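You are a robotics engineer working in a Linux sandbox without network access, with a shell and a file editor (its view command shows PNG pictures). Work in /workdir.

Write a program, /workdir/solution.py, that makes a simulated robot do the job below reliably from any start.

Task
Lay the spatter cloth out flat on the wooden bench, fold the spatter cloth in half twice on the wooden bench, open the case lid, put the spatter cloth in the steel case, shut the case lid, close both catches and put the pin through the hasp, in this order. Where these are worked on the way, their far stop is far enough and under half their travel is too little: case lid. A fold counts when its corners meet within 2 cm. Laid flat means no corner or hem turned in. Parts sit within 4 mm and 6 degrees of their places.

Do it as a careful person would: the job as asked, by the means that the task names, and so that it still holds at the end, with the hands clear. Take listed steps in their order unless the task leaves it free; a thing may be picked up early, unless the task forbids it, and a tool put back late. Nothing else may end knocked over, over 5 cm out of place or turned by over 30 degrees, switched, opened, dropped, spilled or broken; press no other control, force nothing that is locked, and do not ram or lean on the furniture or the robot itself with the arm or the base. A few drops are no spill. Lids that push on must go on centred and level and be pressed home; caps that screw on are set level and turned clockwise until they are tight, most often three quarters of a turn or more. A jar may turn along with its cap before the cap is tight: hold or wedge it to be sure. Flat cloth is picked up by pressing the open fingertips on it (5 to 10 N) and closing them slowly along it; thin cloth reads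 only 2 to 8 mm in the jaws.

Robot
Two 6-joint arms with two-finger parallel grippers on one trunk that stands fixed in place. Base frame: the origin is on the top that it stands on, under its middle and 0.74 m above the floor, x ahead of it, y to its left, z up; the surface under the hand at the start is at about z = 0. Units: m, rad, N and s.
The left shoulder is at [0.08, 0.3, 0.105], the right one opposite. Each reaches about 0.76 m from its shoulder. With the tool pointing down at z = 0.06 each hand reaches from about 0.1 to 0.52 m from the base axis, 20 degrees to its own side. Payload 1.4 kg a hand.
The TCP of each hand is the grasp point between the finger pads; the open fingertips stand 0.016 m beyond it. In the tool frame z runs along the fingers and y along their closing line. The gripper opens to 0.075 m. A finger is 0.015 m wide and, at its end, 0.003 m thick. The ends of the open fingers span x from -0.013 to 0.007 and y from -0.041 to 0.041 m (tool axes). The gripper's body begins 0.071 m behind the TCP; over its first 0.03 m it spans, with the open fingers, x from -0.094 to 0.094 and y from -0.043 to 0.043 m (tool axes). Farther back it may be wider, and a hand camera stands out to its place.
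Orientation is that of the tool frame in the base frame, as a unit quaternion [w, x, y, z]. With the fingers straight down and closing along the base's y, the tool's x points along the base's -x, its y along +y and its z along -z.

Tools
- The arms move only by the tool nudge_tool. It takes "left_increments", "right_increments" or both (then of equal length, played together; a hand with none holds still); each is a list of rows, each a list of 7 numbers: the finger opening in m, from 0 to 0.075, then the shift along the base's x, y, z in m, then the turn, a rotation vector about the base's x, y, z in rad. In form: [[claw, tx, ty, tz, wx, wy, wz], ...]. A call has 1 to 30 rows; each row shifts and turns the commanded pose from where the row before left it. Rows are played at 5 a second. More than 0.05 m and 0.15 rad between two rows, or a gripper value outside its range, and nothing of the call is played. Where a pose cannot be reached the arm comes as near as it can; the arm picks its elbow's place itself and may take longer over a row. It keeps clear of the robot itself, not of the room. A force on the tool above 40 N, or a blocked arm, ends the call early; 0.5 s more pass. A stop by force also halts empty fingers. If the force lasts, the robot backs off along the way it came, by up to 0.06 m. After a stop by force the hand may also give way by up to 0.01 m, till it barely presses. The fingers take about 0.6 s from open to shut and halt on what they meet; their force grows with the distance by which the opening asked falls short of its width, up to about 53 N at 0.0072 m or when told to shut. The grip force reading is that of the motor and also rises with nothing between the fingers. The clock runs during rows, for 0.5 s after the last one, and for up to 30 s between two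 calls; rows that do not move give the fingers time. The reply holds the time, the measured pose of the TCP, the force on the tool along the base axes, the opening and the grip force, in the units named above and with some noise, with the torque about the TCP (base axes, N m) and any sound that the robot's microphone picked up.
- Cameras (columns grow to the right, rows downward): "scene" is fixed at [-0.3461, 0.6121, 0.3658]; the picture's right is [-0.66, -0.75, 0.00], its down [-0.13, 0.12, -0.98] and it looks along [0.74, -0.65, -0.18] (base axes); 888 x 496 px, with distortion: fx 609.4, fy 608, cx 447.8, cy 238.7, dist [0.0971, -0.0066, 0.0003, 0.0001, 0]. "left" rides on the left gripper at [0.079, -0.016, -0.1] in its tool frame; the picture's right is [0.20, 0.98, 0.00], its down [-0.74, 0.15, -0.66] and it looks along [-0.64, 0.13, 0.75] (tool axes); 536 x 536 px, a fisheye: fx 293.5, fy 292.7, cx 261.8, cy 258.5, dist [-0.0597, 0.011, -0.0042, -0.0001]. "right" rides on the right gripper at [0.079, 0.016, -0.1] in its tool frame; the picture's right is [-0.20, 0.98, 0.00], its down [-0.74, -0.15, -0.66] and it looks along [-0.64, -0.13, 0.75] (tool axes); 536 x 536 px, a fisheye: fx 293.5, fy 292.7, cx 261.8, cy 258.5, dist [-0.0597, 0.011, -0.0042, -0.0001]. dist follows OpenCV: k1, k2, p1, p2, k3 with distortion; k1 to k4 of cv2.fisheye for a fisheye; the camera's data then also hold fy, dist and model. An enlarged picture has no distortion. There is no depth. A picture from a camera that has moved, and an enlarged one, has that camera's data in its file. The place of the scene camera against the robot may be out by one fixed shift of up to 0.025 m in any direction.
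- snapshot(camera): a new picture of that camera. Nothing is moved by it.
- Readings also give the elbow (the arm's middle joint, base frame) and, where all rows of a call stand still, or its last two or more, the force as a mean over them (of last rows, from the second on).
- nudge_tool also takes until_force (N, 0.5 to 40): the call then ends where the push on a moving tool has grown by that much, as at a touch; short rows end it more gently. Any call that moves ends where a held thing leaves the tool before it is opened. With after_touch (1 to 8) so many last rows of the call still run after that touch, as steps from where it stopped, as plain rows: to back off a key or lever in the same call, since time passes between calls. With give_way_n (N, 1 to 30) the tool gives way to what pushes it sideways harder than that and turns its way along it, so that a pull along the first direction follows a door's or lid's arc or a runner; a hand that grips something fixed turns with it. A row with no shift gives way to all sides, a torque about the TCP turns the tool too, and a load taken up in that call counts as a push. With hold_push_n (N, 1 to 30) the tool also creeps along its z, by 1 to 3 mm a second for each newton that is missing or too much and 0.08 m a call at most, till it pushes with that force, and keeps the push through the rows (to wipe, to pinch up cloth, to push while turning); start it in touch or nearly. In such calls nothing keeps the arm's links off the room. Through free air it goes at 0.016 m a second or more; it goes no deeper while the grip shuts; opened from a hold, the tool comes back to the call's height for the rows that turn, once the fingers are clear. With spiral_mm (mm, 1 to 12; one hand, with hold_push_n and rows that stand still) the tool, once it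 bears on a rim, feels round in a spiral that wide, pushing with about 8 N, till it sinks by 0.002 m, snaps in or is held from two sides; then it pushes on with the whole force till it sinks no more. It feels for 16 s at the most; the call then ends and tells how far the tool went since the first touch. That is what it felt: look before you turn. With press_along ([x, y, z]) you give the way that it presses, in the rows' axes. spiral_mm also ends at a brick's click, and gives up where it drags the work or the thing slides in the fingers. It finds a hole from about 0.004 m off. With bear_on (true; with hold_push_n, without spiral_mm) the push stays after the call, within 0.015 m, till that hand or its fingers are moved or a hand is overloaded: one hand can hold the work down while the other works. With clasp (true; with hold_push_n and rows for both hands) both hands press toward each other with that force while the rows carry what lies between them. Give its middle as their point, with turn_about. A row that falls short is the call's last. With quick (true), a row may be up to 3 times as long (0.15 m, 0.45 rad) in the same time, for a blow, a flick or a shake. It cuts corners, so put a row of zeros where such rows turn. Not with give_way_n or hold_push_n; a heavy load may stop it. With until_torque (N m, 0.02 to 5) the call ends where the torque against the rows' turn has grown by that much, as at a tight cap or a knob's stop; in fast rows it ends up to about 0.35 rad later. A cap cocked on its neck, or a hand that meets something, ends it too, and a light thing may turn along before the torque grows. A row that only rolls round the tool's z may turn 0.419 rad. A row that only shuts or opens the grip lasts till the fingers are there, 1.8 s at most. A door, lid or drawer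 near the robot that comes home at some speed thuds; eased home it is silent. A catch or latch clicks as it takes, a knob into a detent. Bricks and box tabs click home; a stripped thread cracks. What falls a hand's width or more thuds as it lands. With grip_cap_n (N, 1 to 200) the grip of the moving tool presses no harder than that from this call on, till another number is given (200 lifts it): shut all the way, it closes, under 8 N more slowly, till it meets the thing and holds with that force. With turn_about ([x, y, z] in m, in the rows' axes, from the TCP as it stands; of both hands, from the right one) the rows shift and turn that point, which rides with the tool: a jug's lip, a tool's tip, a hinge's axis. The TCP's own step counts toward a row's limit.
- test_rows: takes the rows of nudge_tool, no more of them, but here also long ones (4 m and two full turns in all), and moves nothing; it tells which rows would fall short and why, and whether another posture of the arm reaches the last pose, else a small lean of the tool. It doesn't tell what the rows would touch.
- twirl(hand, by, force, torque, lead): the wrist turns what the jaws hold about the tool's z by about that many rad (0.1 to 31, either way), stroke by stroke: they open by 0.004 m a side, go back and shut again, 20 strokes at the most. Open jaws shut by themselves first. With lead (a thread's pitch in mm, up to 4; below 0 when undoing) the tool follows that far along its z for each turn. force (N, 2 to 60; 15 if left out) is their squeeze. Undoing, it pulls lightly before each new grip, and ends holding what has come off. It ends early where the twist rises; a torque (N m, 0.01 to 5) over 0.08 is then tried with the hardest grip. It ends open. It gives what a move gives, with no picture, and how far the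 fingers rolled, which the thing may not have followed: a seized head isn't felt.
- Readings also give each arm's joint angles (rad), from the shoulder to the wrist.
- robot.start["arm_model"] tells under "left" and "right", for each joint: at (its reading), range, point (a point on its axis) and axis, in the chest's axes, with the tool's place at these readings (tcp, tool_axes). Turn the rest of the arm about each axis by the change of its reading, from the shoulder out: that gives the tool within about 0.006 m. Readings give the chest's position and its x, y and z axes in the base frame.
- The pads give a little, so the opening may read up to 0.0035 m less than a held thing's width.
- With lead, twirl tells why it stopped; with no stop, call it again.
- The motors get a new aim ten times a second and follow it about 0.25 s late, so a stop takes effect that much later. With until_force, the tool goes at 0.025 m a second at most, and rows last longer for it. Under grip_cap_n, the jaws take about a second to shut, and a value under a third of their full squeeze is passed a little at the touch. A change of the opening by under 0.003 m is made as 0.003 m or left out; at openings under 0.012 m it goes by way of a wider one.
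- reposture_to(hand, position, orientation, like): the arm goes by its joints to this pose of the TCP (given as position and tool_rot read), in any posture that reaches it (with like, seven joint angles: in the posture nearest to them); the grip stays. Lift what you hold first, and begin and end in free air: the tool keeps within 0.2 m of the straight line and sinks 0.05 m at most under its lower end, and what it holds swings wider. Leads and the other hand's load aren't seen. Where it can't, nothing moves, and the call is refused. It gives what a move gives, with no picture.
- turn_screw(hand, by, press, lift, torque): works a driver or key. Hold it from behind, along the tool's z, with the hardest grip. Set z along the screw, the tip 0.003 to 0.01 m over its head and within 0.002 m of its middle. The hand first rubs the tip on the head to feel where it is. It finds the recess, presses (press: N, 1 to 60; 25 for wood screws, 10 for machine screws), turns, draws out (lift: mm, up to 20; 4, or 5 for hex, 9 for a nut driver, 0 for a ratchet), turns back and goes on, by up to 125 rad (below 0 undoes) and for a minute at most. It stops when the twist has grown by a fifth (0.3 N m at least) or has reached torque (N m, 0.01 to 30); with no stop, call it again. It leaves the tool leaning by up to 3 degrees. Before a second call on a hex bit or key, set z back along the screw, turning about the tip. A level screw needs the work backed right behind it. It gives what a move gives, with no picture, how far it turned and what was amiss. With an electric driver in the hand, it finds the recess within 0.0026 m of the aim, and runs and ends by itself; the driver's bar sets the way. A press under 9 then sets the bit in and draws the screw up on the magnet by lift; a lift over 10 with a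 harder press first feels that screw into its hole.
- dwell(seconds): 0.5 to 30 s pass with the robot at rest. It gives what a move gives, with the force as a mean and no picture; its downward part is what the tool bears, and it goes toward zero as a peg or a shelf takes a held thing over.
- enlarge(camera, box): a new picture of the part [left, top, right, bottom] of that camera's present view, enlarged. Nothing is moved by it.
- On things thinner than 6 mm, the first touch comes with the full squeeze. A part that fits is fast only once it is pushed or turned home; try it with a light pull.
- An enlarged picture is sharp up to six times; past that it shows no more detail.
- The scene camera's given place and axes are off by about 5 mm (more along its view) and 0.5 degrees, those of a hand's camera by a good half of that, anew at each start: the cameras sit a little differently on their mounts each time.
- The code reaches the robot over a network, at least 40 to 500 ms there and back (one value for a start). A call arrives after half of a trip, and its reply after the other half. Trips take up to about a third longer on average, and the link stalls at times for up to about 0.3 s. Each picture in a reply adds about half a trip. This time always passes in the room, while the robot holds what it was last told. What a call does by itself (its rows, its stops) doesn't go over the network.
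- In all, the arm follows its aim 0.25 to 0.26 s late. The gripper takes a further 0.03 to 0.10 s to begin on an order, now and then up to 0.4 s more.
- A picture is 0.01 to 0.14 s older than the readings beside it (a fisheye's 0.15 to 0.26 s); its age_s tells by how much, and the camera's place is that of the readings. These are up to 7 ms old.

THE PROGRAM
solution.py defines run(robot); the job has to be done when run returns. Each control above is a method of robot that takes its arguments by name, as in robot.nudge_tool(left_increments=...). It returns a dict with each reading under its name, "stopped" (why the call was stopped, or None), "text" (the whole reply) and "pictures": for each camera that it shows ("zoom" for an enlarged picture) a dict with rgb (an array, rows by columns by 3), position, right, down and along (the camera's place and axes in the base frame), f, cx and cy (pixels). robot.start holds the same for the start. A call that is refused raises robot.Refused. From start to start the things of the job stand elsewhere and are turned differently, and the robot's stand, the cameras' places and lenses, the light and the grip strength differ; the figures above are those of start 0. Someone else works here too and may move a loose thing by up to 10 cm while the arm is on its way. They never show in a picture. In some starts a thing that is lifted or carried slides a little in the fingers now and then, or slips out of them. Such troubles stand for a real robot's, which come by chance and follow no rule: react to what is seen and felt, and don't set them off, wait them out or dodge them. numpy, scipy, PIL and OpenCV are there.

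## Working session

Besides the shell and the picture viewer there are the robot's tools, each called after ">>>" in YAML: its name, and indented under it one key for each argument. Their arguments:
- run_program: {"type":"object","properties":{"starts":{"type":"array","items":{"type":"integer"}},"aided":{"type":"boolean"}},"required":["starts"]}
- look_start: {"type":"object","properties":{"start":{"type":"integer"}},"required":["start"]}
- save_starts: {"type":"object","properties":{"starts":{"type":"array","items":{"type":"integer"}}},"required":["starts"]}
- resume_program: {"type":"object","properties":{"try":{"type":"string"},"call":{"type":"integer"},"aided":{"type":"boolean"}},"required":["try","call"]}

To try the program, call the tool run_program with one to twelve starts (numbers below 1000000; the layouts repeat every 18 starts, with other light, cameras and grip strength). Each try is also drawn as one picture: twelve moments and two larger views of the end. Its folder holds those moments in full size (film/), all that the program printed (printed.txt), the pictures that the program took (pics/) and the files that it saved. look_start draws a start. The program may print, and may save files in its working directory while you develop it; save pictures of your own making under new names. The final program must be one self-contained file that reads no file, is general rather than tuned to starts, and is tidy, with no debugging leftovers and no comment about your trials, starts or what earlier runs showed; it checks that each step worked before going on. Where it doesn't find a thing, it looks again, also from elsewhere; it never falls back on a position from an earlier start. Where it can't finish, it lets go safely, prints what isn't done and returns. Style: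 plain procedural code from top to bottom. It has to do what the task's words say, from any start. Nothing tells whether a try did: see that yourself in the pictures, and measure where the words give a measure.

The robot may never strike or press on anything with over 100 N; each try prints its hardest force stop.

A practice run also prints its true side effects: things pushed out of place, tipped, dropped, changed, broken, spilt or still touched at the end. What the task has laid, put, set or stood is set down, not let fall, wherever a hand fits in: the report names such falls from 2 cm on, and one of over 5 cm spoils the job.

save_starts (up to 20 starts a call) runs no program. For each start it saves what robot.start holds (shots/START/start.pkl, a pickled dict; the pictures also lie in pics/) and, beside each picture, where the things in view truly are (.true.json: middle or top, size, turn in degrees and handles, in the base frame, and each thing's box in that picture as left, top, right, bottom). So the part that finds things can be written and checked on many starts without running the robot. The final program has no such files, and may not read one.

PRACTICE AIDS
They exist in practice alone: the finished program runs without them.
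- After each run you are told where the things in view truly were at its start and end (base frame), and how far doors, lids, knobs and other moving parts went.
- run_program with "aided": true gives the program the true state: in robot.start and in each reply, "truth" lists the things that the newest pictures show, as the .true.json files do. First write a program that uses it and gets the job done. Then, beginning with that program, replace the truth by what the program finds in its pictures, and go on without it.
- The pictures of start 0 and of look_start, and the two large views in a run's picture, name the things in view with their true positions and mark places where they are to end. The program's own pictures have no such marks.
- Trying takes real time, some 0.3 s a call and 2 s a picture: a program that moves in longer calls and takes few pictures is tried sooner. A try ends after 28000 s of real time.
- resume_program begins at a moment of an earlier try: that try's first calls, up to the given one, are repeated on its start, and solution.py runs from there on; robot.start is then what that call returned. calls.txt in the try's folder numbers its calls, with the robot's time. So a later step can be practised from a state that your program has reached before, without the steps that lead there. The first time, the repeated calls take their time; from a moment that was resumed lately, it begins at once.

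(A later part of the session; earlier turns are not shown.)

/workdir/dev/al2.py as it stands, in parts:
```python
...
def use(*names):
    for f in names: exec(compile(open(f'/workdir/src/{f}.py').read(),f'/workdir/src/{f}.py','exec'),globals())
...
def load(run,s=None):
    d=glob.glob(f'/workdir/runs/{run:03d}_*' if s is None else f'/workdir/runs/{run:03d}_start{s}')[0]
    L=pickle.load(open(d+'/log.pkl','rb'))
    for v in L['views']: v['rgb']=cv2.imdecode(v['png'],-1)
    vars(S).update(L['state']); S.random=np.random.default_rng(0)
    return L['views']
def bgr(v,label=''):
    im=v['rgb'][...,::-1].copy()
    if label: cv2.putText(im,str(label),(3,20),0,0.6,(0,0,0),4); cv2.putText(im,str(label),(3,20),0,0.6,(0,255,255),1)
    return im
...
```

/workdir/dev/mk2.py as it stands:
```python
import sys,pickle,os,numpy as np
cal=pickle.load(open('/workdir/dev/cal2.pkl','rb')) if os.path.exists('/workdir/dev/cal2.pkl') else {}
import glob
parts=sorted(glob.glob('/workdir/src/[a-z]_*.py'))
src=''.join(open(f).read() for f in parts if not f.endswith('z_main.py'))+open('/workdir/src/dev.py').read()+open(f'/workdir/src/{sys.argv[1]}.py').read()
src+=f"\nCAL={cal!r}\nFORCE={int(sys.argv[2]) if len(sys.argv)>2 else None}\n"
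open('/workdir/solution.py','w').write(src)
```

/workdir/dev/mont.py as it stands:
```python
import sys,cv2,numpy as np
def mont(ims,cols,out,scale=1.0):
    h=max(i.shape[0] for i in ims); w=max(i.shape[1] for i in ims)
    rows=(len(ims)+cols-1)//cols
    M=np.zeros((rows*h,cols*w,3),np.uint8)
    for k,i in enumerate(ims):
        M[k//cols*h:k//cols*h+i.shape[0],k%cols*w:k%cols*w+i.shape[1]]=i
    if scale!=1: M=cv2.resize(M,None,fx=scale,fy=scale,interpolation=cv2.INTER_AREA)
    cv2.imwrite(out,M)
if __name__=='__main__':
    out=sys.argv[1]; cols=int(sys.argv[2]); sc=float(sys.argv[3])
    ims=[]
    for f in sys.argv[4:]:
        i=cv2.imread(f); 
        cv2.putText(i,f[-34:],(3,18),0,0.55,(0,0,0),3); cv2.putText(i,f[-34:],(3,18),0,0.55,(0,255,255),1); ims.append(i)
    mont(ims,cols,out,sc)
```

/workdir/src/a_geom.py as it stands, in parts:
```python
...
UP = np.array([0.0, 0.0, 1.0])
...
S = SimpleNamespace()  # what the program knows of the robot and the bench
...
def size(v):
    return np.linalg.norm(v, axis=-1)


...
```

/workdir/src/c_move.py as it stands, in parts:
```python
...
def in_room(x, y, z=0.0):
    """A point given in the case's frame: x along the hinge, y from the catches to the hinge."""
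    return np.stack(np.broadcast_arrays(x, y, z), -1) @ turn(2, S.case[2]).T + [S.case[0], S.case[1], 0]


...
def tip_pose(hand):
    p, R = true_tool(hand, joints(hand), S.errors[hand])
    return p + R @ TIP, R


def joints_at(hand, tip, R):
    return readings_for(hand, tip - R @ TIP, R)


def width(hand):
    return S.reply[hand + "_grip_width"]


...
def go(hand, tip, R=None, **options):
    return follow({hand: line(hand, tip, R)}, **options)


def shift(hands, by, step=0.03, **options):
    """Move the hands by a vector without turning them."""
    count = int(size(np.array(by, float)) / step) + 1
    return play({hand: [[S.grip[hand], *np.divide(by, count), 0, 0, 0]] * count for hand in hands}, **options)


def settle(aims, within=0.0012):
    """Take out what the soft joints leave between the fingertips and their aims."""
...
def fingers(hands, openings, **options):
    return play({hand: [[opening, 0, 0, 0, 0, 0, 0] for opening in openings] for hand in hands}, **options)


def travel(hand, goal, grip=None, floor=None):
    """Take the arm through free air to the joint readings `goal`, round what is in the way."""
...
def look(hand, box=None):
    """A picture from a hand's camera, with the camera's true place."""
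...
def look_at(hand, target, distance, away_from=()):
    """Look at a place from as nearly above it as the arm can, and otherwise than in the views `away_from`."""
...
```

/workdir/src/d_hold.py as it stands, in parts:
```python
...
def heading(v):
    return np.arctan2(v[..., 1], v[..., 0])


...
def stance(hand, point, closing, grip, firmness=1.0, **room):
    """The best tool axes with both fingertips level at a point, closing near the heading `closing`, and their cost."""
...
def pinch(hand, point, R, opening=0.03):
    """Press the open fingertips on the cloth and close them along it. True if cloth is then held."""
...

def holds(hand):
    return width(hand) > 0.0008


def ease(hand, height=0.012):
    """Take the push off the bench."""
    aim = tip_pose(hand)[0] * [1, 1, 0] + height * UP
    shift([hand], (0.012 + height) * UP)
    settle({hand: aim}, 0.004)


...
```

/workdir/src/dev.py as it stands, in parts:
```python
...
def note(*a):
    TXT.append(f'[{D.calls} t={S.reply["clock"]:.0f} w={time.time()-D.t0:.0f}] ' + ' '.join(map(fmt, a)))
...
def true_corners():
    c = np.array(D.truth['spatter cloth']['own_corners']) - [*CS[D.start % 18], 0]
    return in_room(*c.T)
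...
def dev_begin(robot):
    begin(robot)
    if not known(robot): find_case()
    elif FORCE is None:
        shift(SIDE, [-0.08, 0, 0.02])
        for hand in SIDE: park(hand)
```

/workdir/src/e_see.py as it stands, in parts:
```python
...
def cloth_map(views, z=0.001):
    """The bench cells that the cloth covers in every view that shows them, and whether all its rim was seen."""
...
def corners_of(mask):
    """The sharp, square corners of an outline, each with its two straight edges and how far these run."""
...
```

>>> run_program:
  starts: [0,2,1,9,3,8]
  aided: true

```text
start 0: the program ran to its end; ended at 51 s after 27 calls; force stops 0; side effects: none; picture: runs/009_start0/film.png
truly, at the start (base frame, m): spatter cloth middle [0.361, -0.178, 0.016], its own corners [[0.397, -0.097, 0.001], [0.461, -0.24, 0.001], [0.394, -0.152, 0.048], [0.254, -0.112, 0.001]], 30% lying open; wooden bench top [0.295, 0.2, 0.0], turned 90.0 degrees; case lid middle [0.37, 0.088, 0.054], turned to -0.0 degrees (shut 0.0, open 102.0); steel case top [0.37, 0.095, 0.004], turned 0.0 degrees; locking pin middle [0.114, 0.11, 0.008], turned 70.0 degrees; bracket rib middle [0.435, 0.34, 0.041], turned -90.0 degrees; clamp nut middle [0.345, 0.332, 0.022], turned -90.0 degrees; clamp strap middle [0.375, 0.39, 0.025], turned -90.0 degrees; clamp nut middle [0.27, 0.332, 0.022], turned -90.0 degrees; clamp strap middle [0.375, 0.446, 0.025], turned -90.0 degrees; box leaflet middle [0.589, -0.31, 0.133], turned -90.0 degrees; heel pin middle [0.26, 0.39, 0.025], turned -90.0 degrees; stop pin middle [0.2, 0.334, 0.035], turned -90.0 degrees; heel pin middle [0.26, 0.446, 0.025], turned -90.0 degrees; tee weld sample middle [0.295, -0.465, 0.022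], turned -90.0 degrees; steel case middle [0.356, 0.083, 0.025], turned 0.0 degrees
truly, at the end (base frame, m): spatter cloth middle [0.332, -0.244, 0.015], its own corners [[0.394, -0.215, 0.001], [0.452, -0.372, 0.005], [0.321, -0.205, 0.001], [0.199, -0.154, 0.003]], 35% lying open; wooden bench top [0.295, 0.2, 0.0], turned 90.0 degrees; case lid middle [0.37, 0.088, 0.054], turned to -0.0 degrees (shut 0.0, open 102.0); steel case top [0.37, 0.095, 0.004], turned 0.0 degrees; locking pin middle [0.114, 0.11, 0.008], turned 70.0 degrees; stop pin middle [0.2, 0.334, 0.035], turned -90.0 degrees; clamp nut middle [0.27, 0.332, 0.022], turned -90.0 degrees; heel pin middle [0.26, 0.39, 0.025], turned -90.0 degrees; stop pin middle [0.2, 0.39, 0.035], turned -90.0 degrees; clamp nut middle [0.345, 0.332, 0.022], turned -90.0 degrees; heel pin middle [0.26, 0.446, 0.025], turned -90.0 degrees; stop pin middle [0.2, 0.446, 0.035], turned -90.0 degrees; clamp strap middle [0.375, 0.39, 0.025], turned -90.0 degrees; bracket rib middle [0.435, 0.34, 0.041], turned -90.0 degrees; clamp strap middle [0.375, 0.446, 0.025], turned -90.0 degrees; butt weld sample middle [0.21, -0.439, 0.018], turned -90.0 degrees
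truly, parts that move: case lid turns from 0 (shut) to 102 (open) degrees: -0 at the start, -0 to -0 on the way, -0 at the end; far case catch turns from 0 (shut) to 50 (open) degrees: 50 at the start, 50 to 50 on the way, 50 at the end; near case catch turns from 0 (shut) to 50 (open) degrees: 50 at the start, 50 to 50 on the way, 50 at the end

start 2: the program ran to its end; ended at 53 s after 27 calls; force stops 0; side effects: none; picture: runs/009_start2/film.png
truly, at the start (base frame, m): spatter cloth middle [0.256, -0.228, 0.018], its own corners [[0.28, -0.148, 0.001], [0.352, -0.274, 0.001], [0.302, -0.223, 0.034], [0.147, -0.174, 0.001]], 28% lying open; wooden bench top [0.245, 0.2, 0.0], turned 90.0 degrees; case lid middle [0.32, 0.088, 0.054], turned to -0.0 degrees (shut 0.0, open 102.0); steel case top [0.32, 0.095, 0.004], turned 0.0 degrees; locking pin middle [0.157, -0.052, 0.008], turned -169.0 degrees; bracket rib middle [0.385, 0.34, 0.041], turned -90.0 degrees; box leaflet middle [0.539, -0.31, 0.133], turned -90.0 degrees; clamp nut middle [0.295, 0.332, 0.022], turned -90.0 degrees; clamp strap middle [0.325, 0.39, 0.025], turned -90.0 degrees; clamp strap middle [0.325, 0.446, 0.025], turned -90.0 degrees; clamp nut middle [0.22, 0.332, 0.022], turned -90.0 degrees; heel pin middle [0.21, 0.39, 0.025], turned -90.0 degrees; steel case middle [0.306, 0.083, 0.025], turned 0.0 degrees; tee weld sample middle [0.245, -0.465, 0.022], turned -90.0 degrees; heel pin middle [0.21, 0.446, 0.025], turned -90.0 degrees; far case catch middle [0.39, -0.053, 0.03], turned to 50.0 degrees (shut 0.0, open 50.0)
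truly, at the end (base frame, m): spatter cloth middle [0.258, -0.228, 0.018], its own corners [[0.28, -0.148, 0.001], [0.351, -0.278, 0.001], [0.303, -0.223, 0.034], [0.147, -0.174, 0.001]], 28% lying open; wooden bench top [0.245, 0.2, 0.0], turned 90.0 degrees; case lid middle [0.32, 0.088, 0.054], turned to -0.0 degrees (shut 0.0, open 102.0); steel case top [0.32, 0.095, 0.004], turned 0.0 degrees; locking pin middle [0.157, -0.052, 0.008], turned -169.0 degrees; clamp nut middle [0.22, 0.332, 0.022], turned -90.0 degrees; clamp nut middle [0.295, 0.332, 0.022], turned -90.0 degrees; heel pin middle [0.21, 0.39, 0.025], turned -90.0 degrees; stop pin middle [0.15, 0.334, 0.035], turned -90.0 degrees; clamp strap middle [0.325, 0.39, 0.025], turned -90.0 degrees; stop pin middle [0.15, 0.39, 0.035], turned -90.0 degrees; bracket rib middle [0.385, 0.34, 0.041], turned -90.0 degrees; heel pin middle [0.21, 0.446, 0.025], turned -90.0 degrees; clamp strap middle [0.325, 0.446, 0.025], turned -90.0 degrees; stop pin middle [0.15, 0.446, 0.035], turned -90.0 degrees; butt weld sample middle [0.16, -0.439, 0.018], turned -90.0 degrees
truly, parts that move: case lid turns from 0 (shut) to 102 (open) degrees: -0 at the start, -0 to -0 on the way, -0 at the end; far case catch turns from 0 (shut) to 50 (open) degrees: 50 at the start, 50 to 50 on the way, 50 at the end

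start 1: the program ran to its end; ended at 167 s after 92 calls; force stops 0; side effects: none; picture: runs/009_start1/film.png
truly, at the start (base frame, m): spatter cloth middle [0.239, -0.253, 0.018], its own corners [[0.292, -0.187, 0.001], [0.304, -0.342, 0.001], [0.251, -0.241, 0.054], [0.171, -0.159, 0.001]], 29% lying open; wooden bench top [0.245, 0.2, 0.0], turned 90.0 degrees; case lid middle [0.32, 0.088, 0.054], turned to -0.0 degrees (shut 0.0, open 102.0); steel case top [0.32, 0.095, 0.004], turned 0.0 degrees; locking pin middle [0.138, 0.087, 0.008], turned -28.0 degrees; bracket rib middle [0.385, 0.34, 0.041], turned -90.0 degrees; box leaflet middle [0.539, -0.31, 0.133], turned -90.0 degrees; clamp nut middle [0.295, 0.332, 0.022], turned -90.0 degrees; clamp strap middle [0.325, 0.39, 0.025], turned -90.0 degrees; clamp strap middle [0.325, 0.446, 0.025], turned -90.0 degrees; clamp nut middle [0.22, 0.332, 0.022], turned -90.0 degrees; heel pin middle [0.21, 0.39, 0.025], turned -90.0 degrees; steel case middle [0.306, 0.083, 0.025], turned 0.0 degrees; tee weld sample middle [0.245, -0.465, 0.022], turned -90.0 degrees; heel pin middle [0.21, 0.446, 0.025], turned -90.0 degrees; far case catch middle [0.39, -0.053, 0.03], turned to 50.0 degrees (shut 0.0, open 50.0)
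truly, at the end (base frame, m): spatter cloth middle [0.323, -0.14, 0.019], its own corners [[0.393, -0.069, 0.002], [0.301, -0.258, 0.001], [0.423, -0.08, 0.001], [0.145, -0.112, 0.024]], 35% lying open; wooden bench top [0.245, 0.2, 0.0], turned 90.0 degrees; case lid middle [0.32, 0.088, 0.054], turned to -0.0 degrees (shut 0.0, open 102.0); locking pin middle [0.138, 0.087, 0.008], turned -28.0 degrees; clamp nut middle [0.295, 0.332, 0.022], turned -90.0 degrees; clamp nut middle [0.22, 0.332, 0.022], turned -90.0 degrees; stop pin middle [0.15, 0.334, 0.035], turned -90.0 degrees; bracket rib middle [0.385, 0.34, 0.041], turned -90.0 degrees; butt weld sample middle [0.16, -0.439, 0.018], turned -90.0 degrees; near case catch middle [0.25, -0.053, 0.03], turned to 50.0 degrees (shut 0.0, open 50.0); tee weld sample middle [0.245, -0.465, 0.022], turned -90.0 degrees; lap weld sample middle [0.16, -0.502, 0.018], turned -90.0 degrees; steel case middle [0.306, 0.083, 0.025], turned 0.0 degrees; far case catch middle [0.39, -0.053, 0.03], turned to 50.0 degrees (shut 0.0, open 50.0); box leaflet middle [0.539, -0.31, 0.133], turned -90.0 degrees; pipe weld sample middle [0.16, -0.568, 0.022], turned -90.0 degrees
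truly, parts that move: case lid turns from 0 (shut) to 102 (open) degrees: -0 at the start, -0 to -0 on the way, -0 at the end; far case catch turns from 0 (shut) to 50 (open) degrees: 50 at the start, 50 to 50 on the way, 50 at the end; near case catch turns from 0 (shut) to 50 (open) degrees: 50 at the start, 50 to 50 on the way, 50 at the end

start 9: the program ran to its end; ended at 146 s after 88 calls; force stops 0; side effects: none; picture: runs/009_start9/film.png
truly, at the start (base frame, m): spatter cloth middle [0.333, -0.223, 0.017], its own corners [[0.349, -0.159, 0.001], [0.426, -0.289, 0.001], [0.328, -0.169, 0.022], [0.223, -0.171, 0.001]], 27% lying open; wooden bench top [0.295, 0.2, 0.0], turned 90.0 degrees; case lid middle [0.37, 0.088, 0.054], turned to -0.0 degrees (shut 0.0, open 102.0); steel case top [0.37, 0.095, 0.004], turned 0.0 degrees; locking pin middle [0.316, -0.084, 0.008], turned -116.0 degrees; bracket rib middle [0.435, 0.34, 0.041], turned -90.0 degrees; clamp nut middle [0.345, 0.332, 0.022], turned -90.0 degrees; clamp strap middle [0.375, 0.39, 0.025], turned -90.0 degrees; clamp nut middle [0.27, 0.332, 0.022], turned -90.0 degrees; clamp strap middle [0.375, 0.446, 0.025], turned -90.0 degrees; heel pin middle [0.26, 0.39, 0.025], turned -90.0 degrees; box leaflet middle [0.589, -0.31, 0.133], turned -90.0 degrees; stop pin middle [0.2, 0.334, 0.035], turned -90.0 degrees; heel pin middle [0.26, 0.446, 0.025], turned -90.0 degrees; tee weld sample middle [0.295, -0.465, 0.022], turned -90.0 degrees; stop pin middle [0.2, 0.39, 0.035], turned -90.0 degrees
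truly, at the end (base frame, m): spatter cloth middle [0.192, -0.283, 0.01], its own corners [[0.159, -0.421, 0.013], [0.215, -0.352, 0.001], [0.217, -0.201, 0.002], [0.323, -0.248, 0.001]], 37% lying open; case lid middle [0.37, 0.088, 0.054], turned to -0.0 degrees (shut 0.0, open 102.0); steel case top [0.37, 0.095, 0.004], turned 0.0 degrees; locking pin middle [0.33, -0.051, 0.008], turned 69.0 degrees; stop pin middle [0.2, 0.334, 0.035], turned -90.0 degrees; clamp nut middle [0.27, 0.332, 0.022], turned -90.0 degrees; stop pin middle [0.2, 0.39, 0.035], turned -90.0 degrees; heel pin middle [0.26, 0.39, 0.025], turned -90.0 degrees; clamp nut middle [0.345, 0.332, 0.022], turned -90.0 degrees; stop pin middle [0.2, 0.446, 0.035], turned -90.0 degrees; heel pin middle [0.26, 0.446, 0.025], turned -90.0 degrees; clamp strap middle [0.375, 0.39, 0.025], turned -90.0 degrees; bracket rib middle [0.435, 0.34, 0.041], turned -90.0 degrees; butt weld sample middle [0.21, -0.439, 0.018], turned -90.0 degrees; tee weld sample middle [0.295, -0.465, 0.022], turned -90.0 degrees; lap weld sample middle [0.21, -0.502, 0.018], turned -90.0 degrees
truly, parts that move: case lid turns from 0 (shut) to 102 (open) degrees: -0 at the start, -0 to -0 on the way, -0 at the end; far case catch turns from 0 (shut) to 50 (open) degrees: 50 at the start, 50 to 50 on the way, 50 at the end; near case catch turns from 0 (shut) to 50 (open) degrees: 50 at the start, 50 to 50 on the way, 50 at the end

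start 3: the program ran to its end; ended at 159 s after 87 calls; force stops 0; side effects: none; picture: runs/009_start3/film.png
truly, at the start (base frame, m): spatter cloth middle [0.31, -0.273, 0.018], its own corners [[0.346, -0.193, 0.001], [0.409, -0.331, 0.001], [0.328, -0.26, 0.047], [0.194, -0.226, 0.001]], 29% lying open; wooden bench top [0.295, 0.15, 0.0], turned 90.0 degrees; case lid middle [0.37, 0.038, 0.054], turned to -0.0 degrees (shut 0.0, open 102.0); steel case top [0.37, 0.045, 0.004], turned 0.0 degrees; locking pin middle [0.133, 0.003, 0.008], turned -171.0 degrees; bracket rib middle [0.435, 0.29, 0.041], turned -90.0 degrees; clamp strap middle [0.375, 0.34, 0.025], turned -90.0 degrees; clamp nut middle [0.345, 0.282, 0.022], turned -90.0 degrees; clamp strap middle [0.375, 0.396, 0.025], turned -90.0 degrees; clamp nut middle [0.27, 0.282, 0.022], turned -90.0 degrees; heel pin middle [0.26, 0.34, 0.025], turned -90.0 degrees; heel pin middle [0.26, 0.396, 0.025], turned -90.0 degrees; box leaflet middle [0.589, -0.36, 0.133], turned -90.0 degrees; stop pin middle [0.2, 0.284, 0.035], turned -90.0 degrees; stop pin middle [0.2, 0.34, 0.035], turned -90.0 degrees; far case catch middle [0.44, -0.103, 0.03], turned to 50.0 degrees (shut 0.0, open 50.0)
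truly, at the end (base frame, m): spatter cloth middle [0.31, -0.272, 0.014], its own corners [[0.358, -0.188, 0.001], [0.413, -0.336, 0.001], [0.317, -0.256, 0.016], [0.198, -0.217, 0.001]], 32% lying open; wooden bench top [0.295, 0.15, 0.0], turned 90.0 degrees; case lid middle [0.37, 0.038, 0.054], turned to -0.0 degrees (shut 0.0, open 102.0); steel case top [0.37, 0.045, 0.004], turned 0.0 degrees; locking pin middle [0.133, 0.003, 0.008], turned -171.0 degrees; heel pin middle [0.26, 0.34, 0.025], turned -90.0 degrees; stop pin middle [0.2, 0.34, 0.035], turned -90.0 degrees; stop pin middle [0.2, 0.284, 0.035], turned -90.0 degrees; clamp nut middle [0.27, 0.282, 0.022], turned -90.0 degrees; heel pin middle [0.26, 0.396, 0.025], turned -90.0 degrees; stop pin middle [0.2, 0.396, 0.035], turned -90.0 degrees; clamp nut middle [0.345, 0.282, 0.022], turned -90.0 degrees; clamp strap middle [0.375, 0.34, 0.025], turned -90.0 degrees; butt weld sample middle [0.21, -0.489, 0.018], turned -90.0 degrees; clamp strap middle [0.375, 0.396, 0.025], turned -90.0 degrees; bracket rib middle [0.435, 0.29, 0.041], turned -90.0 degrees
truly, parts that move: case lid turns from 0 (shut) to 102 (open) degrees: -0 at the start, -0 to -0 on the way, -0 at the end; far case catch turns from 0 (shut) to 50 (open) degrees: 50 at the start, 50 to 50 on the way, 50 at the end; near case catch turns from 0 (shut) to 50 (open) degrees: 50 at the start, 50 to 50 on the way, 50 at the end

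start 8: the program ran to its end; ended at 127 s after 93 calls; force stops 0; side effects: none; picture: runs/009_start8/film.png
truly, at the start (base frame, m): spatter cloth middle [0.272, -0.174, 0.015], its own corners [[0.309, -0.096, 0.001], [0.373, -0.231, 0.002], [0.261, -0.129, 0.036], [0.171, -0.112, 0.001]], 30% lying open; wooden bench top [0.245, 0.25, 0.0], turned 90.0 degrees; case lid middle [0.32, 0.138, 0.054], turned to -0.0 degrees (shut 0.0, open 102.0); steel case top [0.32, 0.145, 0.004], turned 0.0 degrees; locking pin middle [0.156, 0.009, 0.008], turned -34.0 degrees; bracket rib middle [0.385, 0.39, 0.041], turned -90.0 degrees; box leaflet middle [0.539, -0.26, 0.133], turned -90.0 degrees; clamp nut middle [0.295, 0.382, 0.022], turned -90.0 degrees; clamp strap middle [0.325, 0.44, 0.025], turned -90.0 degrees; steel case middle [0.306, 0.133, 0.025], turned 0.0 degrees; clamp nut middle [0.22, 0.382, 0.022], turned -90.0 degrees; tee weld sample middle [0.245, -0.415, 0.022], turned -90.0 degrees; clamp strap middle [0.325, 0.496, 0.025], turned -90.0 degrees; heel pin middle [0.21, 0.44, 0.025], turned -90.0 degrees; corner weld sample middle [0.245, -0.495, 0.022], turned -90.0 degrees; stop pin middle [0.15, 0.384, 0.035], turned -90.0 degrees
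truly, at the end (base frame, m): spatter cloth middle [0.272, -0.172, 0.011], its own corners [[0.314, -0.091, 0.001], [0.382, -0.23, 0.001], [0.249, -0.128, 0.022], [0.169, -0.103, 0.001]], 31% lying open; wooden bench top [0.245, 0.25, 0.0], turned 90.0 degrees; case lid middle [0.32, 0.138, 0.054], turned to -0.0 degrees (shut 0.0, open 102.0); steel case top [0.32, 0.145, 0.004], turned 0.0 degrees; locking pin middle [0.156, 0.009, 0.008], turned -34.0 degrees; clamp nut middle [0.295, 0.382, 0.022], turned -90.0 degrees; clamp nut middle [0.22, 0.382, 0.022], turned -90.0 degrees; stop pin middle [0.15, 0.384, 0.035], turned -90.0 degrees; bracket rib middle [0.385, 0.39, 0.041], turned -90.0 degrees; heel pin middle [0.21, 0.44, 0.025], turned -90.0 degrees; clamp strap middle [0.325, 0.44, 0.025], turned -90.0 degrees; stop pin middle [0.15, 0.44, 0.035], turned -90.0 degrees; butt weld sample middle [0.16, -0.389, 0.018], turned -90.0 degrees; heel pin middle [0.21, 0.496, 0.025], turned -90.0 degrees; clamp strap middle [0.325, 0.496, 0.025], turned -90.0 degrees; tee weld sample middle [0.245, -0.415, 0.022], turned -90.0 degrees
truly, parts that move: case lid turns from 0 (shut) to 102 (open) degrees: -0 at the start, -0 to -0 on the way, -0 at the end; far case catch turns from 0 (shut) to 50 (open) degrees: 50 at the start, 50 to 50 on the way, 50 at the end; near case catch turns from 0 (shut) to 50 (open) degrees: 50 at the start, 50 to 50 on the way, 50 at the end
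```

```bash
cd /workdir && sed -n '8,40p' runs/009_start2/log.txt | cut -c1-260; for s in 0 1 9 3 8; do echo == $s; grep -E "take |held|not seen" runs/009_start$s/log.txt | grep -v '    ' | cut -c1-200; done
```

```text
[7 t=12 w=17]   view 1 right main/survey/look_at [[-0.042,-0.243,0.001],[0.029,-0.37,0.001],[-0.02,-0.318,0.034],[-0.175,-0.268,0.001]] 0.28 0.053
[7 t=12 w=17] take right 1 [0.0104,-0.3552,0.001] lean 0 closing -85 0.0147
[8 t=17 w=22]     take/pinch/travel r 16 tip [0.0126,-0.3531,0.0555] F [-1.7,0.5,-0.2] w 0.0283 0 
[9 t=18 w=24]     take/pinch/go r 3 tip [0.0109,-0.3558,0.0141] F [0.2,-0.5,0.3] w 0.0283 0 
[10 t=19 w=25]     take/pinch/settle r 1 tip [0.0107,-0.3562,0.0093] F [0.7,0.8,0.6] w 0.0283 0 
[11 t=20 w=26]     take/pinch/settle r 1 tip [0.0099,-0.3562,0.0089] F [-0.3,-0.1,1.0] w 0.0283 0.1 
[12 t=20 w=27]     take/pinch/settle r 1 tip [0.0094,-0.3546,0.009] F [0.0,0.3,0.7] w 0.0283 0.1 
[13 t=21 w=28]     take/pinch/settle r 1 tip [0.0085,-0.3558,0.0092] F [-0.7,-0.5,-0.9] w 0.0283 0.1 
[14 t=22 w=30]     take/pinch/shift r 1 tip [0.012,-0.3551,0.0018] F [0.0,0.9,2.4] w 0.0283 0.1 
[15 t=24 w=34]     take/pinch/fingers r 3 tip [0.0118,-0.3552,0.0014] F [0.5,-0.3,6.3] w 0.0283 0 
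[16 t=32 w=57]     take/pinch/fingers r 10 tip [0.0113,-0.3546,0.001] F [0.5,-0.2,8.0] w 0 46 
[17 t=33 w=61]     take/ease/shift r 2 tip [0.0051,-0.3549,0.0165] F [0.0,0.3,-0.8] w 0 46.3 
[18 t=34 w=62]     take/ease/settle r 1 tip [0.0151,-0.3543,0.0249] F [-1.2,0.5,0.4] w 0 45.6 
[19 t=34 w=63]     take/ease/settle r 1 tip [0.014,-0.3544,0.0221] F [-0.1,-0.4,0.7] w 0 45.8 
[20 t=34 w=65]   view 2 right run/main/take [[-0.042,-0.243,0.001],[0.028,-0.374,0.001],[-0.019,-0.318,0.034],[-0.175,-0.268,0.001]] 0.28 0.053
[20 t=34 w=65] held False False
[20 t=34 w=65] carry right room 0.08943 clear 0.04482 jump 0.1213 off wish 1.009
[21 t=40 w=71]     carry r 22 tip [-0.1305,-0.2412,0.3674] F [0.3,0.2,-0.6] w 0 45.6 
[22 t=40 w=74]   view 3 None <module>/run/main [[-0.042,-0.243,0.001],[0.028,-0.374,0.001],[-0.019,-0.318,0.034],[-0.175,-0.268,0.001]] 0.28 0.053
[22 t=40 w=74] carry right room 0.086 clear 0.01096 jump 0.2093 off wish 0.9965
[23 t=46 w=80]     carry r 25 tip [0.0793,-0.4684,0.0137] F [2.6,0.0,0.6] w 0 45.6 
[24 t=48 w=83]     release/fingers r 3 tip [0.0787,-0.4684,0.0127] F [0.4,-0.1,0.3] w 0.0351 0 
[24 t=48 w=83] carry right room 0.5023 clear 0.01179 jump 0.05205 off wish 0.3114
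[25 t=49 w=84]     release/carry r 4 tip [0.0772,-0.4691,0.0763] F [0.1,0.5,-0.3] w 0.0351 0.1 
[26 t=52 w=88]     survey/look_at/travel r 13 tip [-0.0947,-0.3747,0.1716] F [0.0,-1.1,0.7] w 0.075 0 
[27 t=52 w=91]   view 4 right main/survey/look_at [[-0.042,-0.243,0.001],[0.028,-0.374,0.001],[-0.019,-0.318,0.034],[-0.175,-0.268,0.001]] 0.28 0.053
== 0
[7 t=12 w=17] take right 1 [0.0684,-0.3198,0.001] lean 0.1 closing 70 0.06876
[20 t=32 w=61]   view 2 right run/main/take [[0.021,-0.192,0.001],[0.084,-0.32,0.006],[0.017,-0.247,0.043],[-0.122,-0.205,0.001]] 0.3 0.049
[20 t=32 w=61] held True True
== 1
[7 t=13 w=18] take right 1 [-0.0243,-0.4169,0.001] lean 0 closing -80 0.02511
[15 t=30 w=52]   view 2 right run/main/take [[-0.03,-0.282,0.001],[-0.02,-0.44,0.001],[-0.072,-0.33,0.05],[-0.151,-0.254,0.001]] 0.3 0.065
[15 t=30 w=52] held False False
[15 t=30 w=52] take left 3 [-0.1424,-0.2789,0.001] lean 0.25 closing 70 0.08335
[27 t=51 w=100]   view 3 left run/main/take [[-0.03,-0.282,0.001],[-0.02,-0.44,0.001],[-0.082,-0.317,0.044],[-0.144,-0.258,0.033]] 0.31 0.051
[27 t=51 w=100] held True True
[52 t=91 w=223] corner not seen 0
[52 t=91 w=223] take right 0 [-0.011,-0.1709,0.0] lean 0.65 closing -45 10.08
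[66 t=114 w=326]   view 9 right run/main/take [[0.029,-0.123,0.001],[-0.035,-0.385,0.001],[-0.131,-0.262,0.002],[-0.157,-0.147,0.042]] 0.53 0.064
[66 t=114 w=326] held False False
== 9
[7 t=12 w=17] take right 1 [0.035,-0.3685,0.001] lean 0 closing -80 0.02071
[19 t=34 w=62]   view 2 right run/main/take [[-0.021,-0.233,0.004],[0.052,-0.385,0.001],[-0.047,-0.264,0.016],[-0.152,-0.265,0.001]] 0.28 0.054
[19 t=34 w=62] held False False
[19 t=34 w=62] take left 3 [-0.1346,-0.2853,0.001] lean 0.45 closing 65 0.2418
[31 t=52 w=109]   view 3 left run/main/take [[-0.022,-0.233,0.001],[0.052,-0.386,0.001],[-0.07,-0.263,0.009],[-0.158,-0.278,0.001]] 0.28 0.051
[31 t=52 w=109] held True True
[54 t=88 w=247] corner not seen 0
[54 t=88 w=248] take right 0 [-0.0296,-0.1944,0.0] lean 0.1 closing 50 0.3986
[64 t=103 w=318]   view 9 right run/main/take [[-0.004,-0.217,0.011],[-0.127,-0.275,0.001],[-0.12,-0.154,0.035],[-0.074,-0.114,0.036]] 0.23 0.062
[64 t=103 w=318] held True True
== 3
[7 t=12 w=17] take right 1 [0.0253,-0.3598,0.001] lean 0 closing -85 0.01552
[19 t=33 w=56]   view 2 right run/main/take [[-0.024,-0.236,0.001],[0.042,-0.378,0.001],[-0.04,-0.303,0.047],[-0.176,-0.27,0.001]] 0.3 0.071
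[19 t=33 w=56] held False False
[19 t=33 w=56] take left 3 [-0.1586,-0.2904,0.001] lean 0.65 closing 40 0.5429
[34 t=62 w=134]   view 3 left run/main/take [[-0.024,-0.236,0.001],[0.042,-0.378,0.001],[-0.048,-0.301,0.045],[-0.177,-0.269,0.001]] 0.32 0.058
[34 t=62 w=134] held False False
[57 t=102 w=187] corner not seen 2
[57 t=102 w=187] take right 2 [-0.0639,-0.2841,0.0] lean 0 closing 40 0.2164
[65 t=117 w=232]   view 9 right run/main/take [[-0.012,-0.231,0.001],[0.044,-0.379,0.001],[-0.053,-0.3,0.016],[-0.172,-0.261,0.001]] 0.32 0.048
[65 t=117 w=232] held False False
== 8
[7 t=10 w=15] take right 1 [0.037,-0.359,0.001] lean 0 closing -80 0.02222
[20 t=26 w=48]   view 2 right run/main/take [[-0.012,-0.241,0.001],[0.053,-0.375,0.001],[-0.059,-0.274,0.035],[-0.15,-0.257,0.001]] 0.3 0.049
[20 t=26 w=48] held False False
[20 t=26 w=48] take left 3 [-0.1345,-0.276,0.001] lean 0.1 closing 80 0.0198
[33 t=43 w=93]   view 3 left run/main/take [[-0.011,-0.241,0.001],[0.053,-0.375,0.001],[-0.062,-0.273,0.028],[-0.152,-0.248,0.001]] 0.3 0.049
[33 t=43 w=93] held False False
[56 t=73 w=138] corner not seen 2
[56 t=73 w=138] take right 2 [-0.0405,-0.2854,0.0] lean 0.1 closing 65 0.09373
[69 t=92 w=178]   view 9 right run/main/take [[-0.007,-0.236,0.001],[0.061,-0.374,0.001],[-0.072,-0.273,0.022],[-0.152,-0.248,0.001]] 0.31 0.039
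[69 t=92 w=178] held False False
```

```bash
cd /workdir && cat > /tmp/v.py <<'E'
exec(open('/workdir/dev/al2.py').read()); use('b_calib','c_move','d_hold','e_see')
ims=[]
for s,ks in ((0,[2]),(2,[2]),(1,[2,3]),(9,[2,3]),(3,[2,3]),(8,[3])):
    V=load(9,s)
    for k in ks: ims.append(bgr(V[k],f'{s}:{k}')[150:500,60:476])
mont(ims,3,'/tmp/a.png')
E
python /tmp/v.py; grep -A12 "take left 3" runs/009_start9/log.txt | cut -c1-200
```

```text
[19 t=34 w=62] take left 3 [-0.1346,-0.2853,0.001] lean 0.45 closing 65 0.2418
[20 t=40 w=67]     take/pinch/travel l 21 tip [-0.1305,-0.2839,0.0566] F [1.3,-2.5,0.9] w 0.028 0.1 
[21 t=41 w=69]     take/pinch/go l 3 tip [-0.1339,-0.2871,0.0148] F [0.4,0.4,0.9] w 0.028 0.1 
[22 t=42 w=72]     take/pinch/settle l 1 tip [-0.1352,-0.2836,0.0058] F [0.7,-0.6,0.8] w 0.028 0.1 
[23 t=43 w=75]     take/pinch/settle l 1 tip [-0.1349,-0.2844,0.0082] F [-1.5,2.3,-0.2] w 0.028 0 
[24 t=44 w=77]     take/pinch/settle l 1 tip [-0.135,-0.2857,0.011] F [-1.5,4.1,-1.4] w 0.028 0 
[25 t=45 w=80]     take/pinch/shift l 1 tip [-0.1338,-0.2872,0.0052] F [0.6,-1.4,1.3] w 0.028 0 
[26 t=46 w=85]     take/pinch/fingers l 3 tip [-0.1331,-0.2903,0.002] F [0.4,0.5,3.7] w 0.028 0.1 
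[27 t=49 w=96]     take/pinch/fingers l 10 tip [-0.1283,-0.299,0.0035] F [-0.5,-0.9,0.8] w 0.0057 0.8 stopped in row 7 (left hand): the held thing left the tool; the commanded pose is now the measured
[28 t=51 w=101]     take/ease/shift l 2 tip [-0.129,-0.2955,0.0228] F [-0.2,1.4,-1.1] w 0.002 56.2 
[29 t=52 w=104]     take/ease/settle l 1 tip [-0.128,-0.3002,0.03] F [-2.0,4.3,-0.7] w 0.002 55.5 
[30 t=52 w=107]     take/ease/settle l 1 tip [-0.1287,-0.3,0.023] F [1.1,-2.2,1.3] w 0.002 55.6 
[31 t=52 w=109]   view 3 left run/main/take [[-0.022,-0.233,0.001],[0.052,-0.386,0.001],[-0.07,-0.263,0.009],[-0.158,-0.278,0.001]] 0.28 0.051
```

View /tmp/a.png

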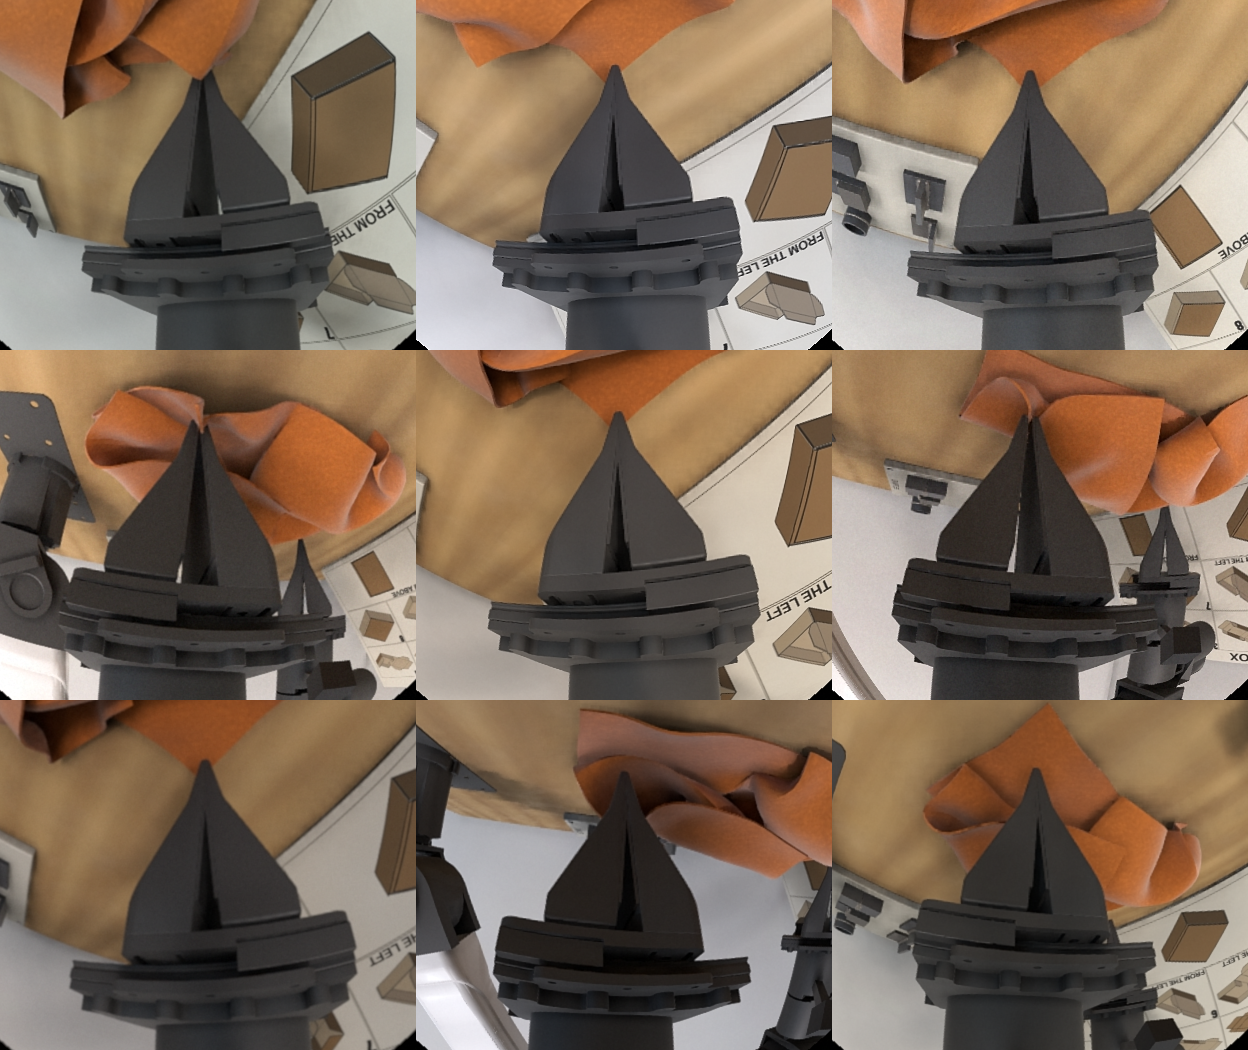

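```bash
cd /workdir && grep -n "def pinch" -A22 dev/lib1.py dev/lib2.py dev/e3.py dev/e2.py | cut -c1-220 | head -60; grep -n "pinch(" dev/e*.py | cut -c1-220; grep -A10 "take right 1" runs/009_start0/log.txt | cut -c1-200
```

```text
dev/e3.py:2:def pinch(h,p,R,width=0.035,push=7):
dev/e3.py-3-    go(h,*at_tip([p[0],p[1],0.07],R),joint=True,grip=width,tag='above')
dev/e3.py-4-    go(h,*at_tip([p[0],p[1],0.012],R),tag='near',step=0.02); trim([h]); look(h,'before')
dev/e3.py-5-    go(h,*at_tip([p[0],p[1],0.004],R),tag='low')
dev/e3.py-6-    fingers([h],[width]*5,'press',hold_push_n=push); look(h,'pressed')
dev/e3.py-7-    fingers([h],list(np.linspace(width,0,10))+[0,0],'close',hold_push_n=push); look(h,'shut')
dev/e3.py-8-def main(robot):
dev/e3.py-9-    s=which(robot); begin(robot,CAL[s])
dev/e3.py-10-    C=np.array(S.truth['case lid']['pivot'])-[0,0.115,0.05]
dev/e3.py-11-    c=np.array(S.truth['spatter cloth']['own_corners']); m=np.array(S.truth['spatter cloth']['centre'])
dev/e3.py-12-    # left watches from the side
dev/e3.py-13-    Rl=hand_R(-1.35,0.55)
dev/e3.py-14-    go('left',[0.22,C[1]+0.0,0.22],Rl,joint=True,tag='watch'); look('left')
dev/e3.py-15-    k=3 if s!=2 else 1
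dev/e3.py-16-    d=unit((m-c[k])*[1,1,0]); p=c[k]+d*0.025
dev/e3.py-17-    az=np.arctan2(p[1]+0.3,p[0]-0.06)
dev/e3.py-18-    yaw=np.arctan2(d[1],d[0])+(np.pi/2 if s==0 else 0); yaw=(yaw-az+np.pi/2)%np.pi-np.pi/2+az
dev/e3.py-19-    R=hand_R(yaw)
dev/e3.py-20-    go('right',S.aim['right'][0]+[-0.08,0,0.03],tag='back')
dev/e3.py-21-    pinch('right',p,R)
dev/e3.py-22-    go('right',*at_tip([p[0],p[1],0.05],R),tag='lift',step=0.015); look('right','lift')
dev/e3.py-23-    go('right',*at_tip([C[0]-0.05,C[1]-0.33,0.14],hand_R(0,0.15)),tag='lift',step=0.02); look('right','lift'); look('left')
dev/e3.py-24-    go('right',*at_tip([C[0]-0.05,C[1]-0.33,0.3],hand_R(0,0.9)),tag='lift',step=0.02); look('left')
dev/e3.py:2:def pinch(h,p,R,width=0.035,push=7):
dev/e3.py:21:    pinch('right',p,R)
[7 t=12 w=17] take right 1 [0.0684,-0.3198,0.001] lean 0.1 closing 70 0.06876
[8 t=17 w=22]     take/pinch/travel r 15 tip [0.0691,-0.3218,0.0587] F [-1.0,-0.8,0.1] w 0.0282 0 
[9 t=18 w=24]     take/pinch/go r 3 tip [0.0704,-0.3202,0.0131] F [0.2,-0.6,0.8] w 0.0282 0.1 
[10 t=19 w=26]     take/pinch/settle r 1 tip [0.068,-0.3197,0.0084] F [1.0,-0.4,0.3] w 0.0282 0 
[11 t=20 w=27]     take/pinch/settle r 1 tip [0.068,-0.3197,0.0084] F [-0.3,-1.0,0.9] w 0.0282 0.1 
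[12 t=21 w=29]     take/pinch/settle r 1 tip [0.0673,-0.3197,0.0085] F [-3.0,0.3,-0.2] w 0.0282 0 
[13 t=22 w=30]     take/pinch/settle r 1 tip [0.0678,-0.3196,0.0097] F [-2.0,-0.2,-0.4] w 0.0282 0.1 
[14 t=23 w=31]     take/pinch/shift r 1 tip [0.0714,-0.3193,0.0028] F [-0.1,0.4,0.9] w 0.0282 0 
[15 t=25 w=35]     take/pinch/fingers r 3 tip [0.071,-0.3189,0.0023] F [1.3,-0.4,8.1] w 0.0282 0.2 
[16 t=29 w=49]     take/pinch/fingers r 10 tip [0.0721,-0.3178,0.0028] F [-0.2,-0.5,6.9] w 0.0016 52.5 
[17 t=30 w=53]     take/ease/shift r 2 tip [0.0672,-0.3183,0.0141] F [1.2,-0.5,-0.1] w 0.0016 53.1 
```

```bash
cd /workdir && pip list 2>/dev/null | head -30; python - <<'E'
s=open('src/d_hold.py').read()
old=s[s.index("def pinch("):s.index("def holds(")]
new='''def pinch(hand, point, R, opening=0.03, push=7):
    """Press the open fingertips on the cloth and close them along it. True if cloth is then held."""
    travel(hand, joints_at(hand, point + 0.05 * UP, R), grip=opening)
    go(hand, point + 0.012 * UP, R, step=0.02)
    settle({hand: point + 0.009 * UP}, 0.002)
    shift([hand], -0.012 * UP)
    fingers([hand], [opening] * 3, hold_push_n=push, press_along=[0, 0, -1])
    look(hand)  # dev
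    for _ in range(3):
        steps = [*np.arange(width(hand) - 0.004, 0.002, -0.004), 0, 0]
        if not fingers([hand], steps, hold_push_n=push, press_along=[0, 0, -1]):
            break
    S.held[hand] = R
    return holds(hand)


'''
s=s.replace(old,new); open('src/d_hold.py','w').write(s)
E
cat > src/x3.py <<'E'
def survey(n=1):
    vs=[]
    for k in range(n): vs.append(look_at('right',in_room(-0.04,-0.35),0.37,vs))
    mask,whole=cloth_map(vs); return corners_of(mask)
T=[('bis',.030,0,.038,7),('edge',.022,.015,.030,7),('edge',.030,.015,.038,7),('edge',.015,.015,.023,7),('sym',.04,0,.05,7),('bis',.02,0,.028,7),('edge',.022,.015,.030,4),('edge',.04,.02,.05,7)]
def main(robot):
    dev_begin(robot); s=D.start; hand='right'
    for n in range(6):
        mode,a,b,op,F=T[(n*3+s)%len(T)]
        cs=survey(1); t=true_corners()[1]; c=min(cs,key=lambda c:size(c['point']-t))
        if size(c['point']-t)>0.02: note('not seen'); break
        opts=[]
        if mode=='bis': opts=[(c['point']+(a-op/2)*c['inward'],heading(c['inward']))]
        if mode=='sym': opts=[(c['point']+a*c['inward'],heading(c['inward'])+np.pi/2)]
        if mode=='edge':
            for e,f in (c['edges'],c['edges'][::-1]): opts.append((c['point']+b*e['along']+(a-op/2)*f['along'],heading(f['along'])))
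        p,cl,R,cost=min([(p,cl,*stance(hand,p,cl,op,firmness=10)) for p,cl in opts],key=lambda o:o[3])
        ok=pinch(hand,p,R,op,F); w=width(hand); look(hand); t1=true_corners()[1]; ease(hand,0.025); look(hand); t2=true_corners()[1]
        note('RESULT',mode,a,b,op,F,'lean',np.arccos(-R[2,2]),'w',w,width(hand),'corner moved',(t1-t).round(3),'from tip',((t2-tip_pose(hand)[0])@R).round(3))
        go(hand,p+0.005*UP); fingers([hand],[0.012,0.025,0.035]); shift([hand],0.05*UP)
E
python dev/mk2.py x3 && python dev/fake.py 0 | cut -c1-400 | tail -5
```

```text
0 sim 34 cpu 4 ['[17 t=26 w=3] RESULT bis 0.03 0 0.038 7 lean 0.1 w 0.002 0.002 corner moved [0.0,0.0,0.0] from tip [-0.001,-0.02,0.024]', '[22 t=34 w=4] not seen']
```

```bash
cd /workdir && python - <<'E'
s=open('src/x3.py').read()
s=s.replace("        if size(c['point']-t)>0.02: note('not seen'); break\n","        if size(c['point']-t)>0.02: cs=survey(2); c=min(cs,key=lambda c:size(c['point']-t))\n        if size(c['point']-t)>0.02: note('not seen'); break\n")
open('src/x3.py','w').write(s)
E
python dev/mk2.py x3 && python dev/fake.py 0 | cut -c1-400 | tail -5
```

```text
0 sim 169 cpu 25 ['[17 t=26 w=4] RESULT bis 0.03 0 0.038 7 lean 0.1 w 0.002 0.002 corner moved [0.0,0.0,0.0] from tip [-0.001,-0.02,0.024]', '[37 t=52 w=9] RESULT edge 0.015 0.015 0.023 7 lean 0 w 0.002 0.002 corner moved [0.0,0.0,0.0] from tip [0.014,-0.014,0.024]', '[53 t=73 w=12] RESULT edge 0.022 0.015 0.03 4 lean 0 w 0.002 0.002 corner moved [0.0,0.0,0.0] from tip [0.013,-0.018,0.024]', '[74 
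```

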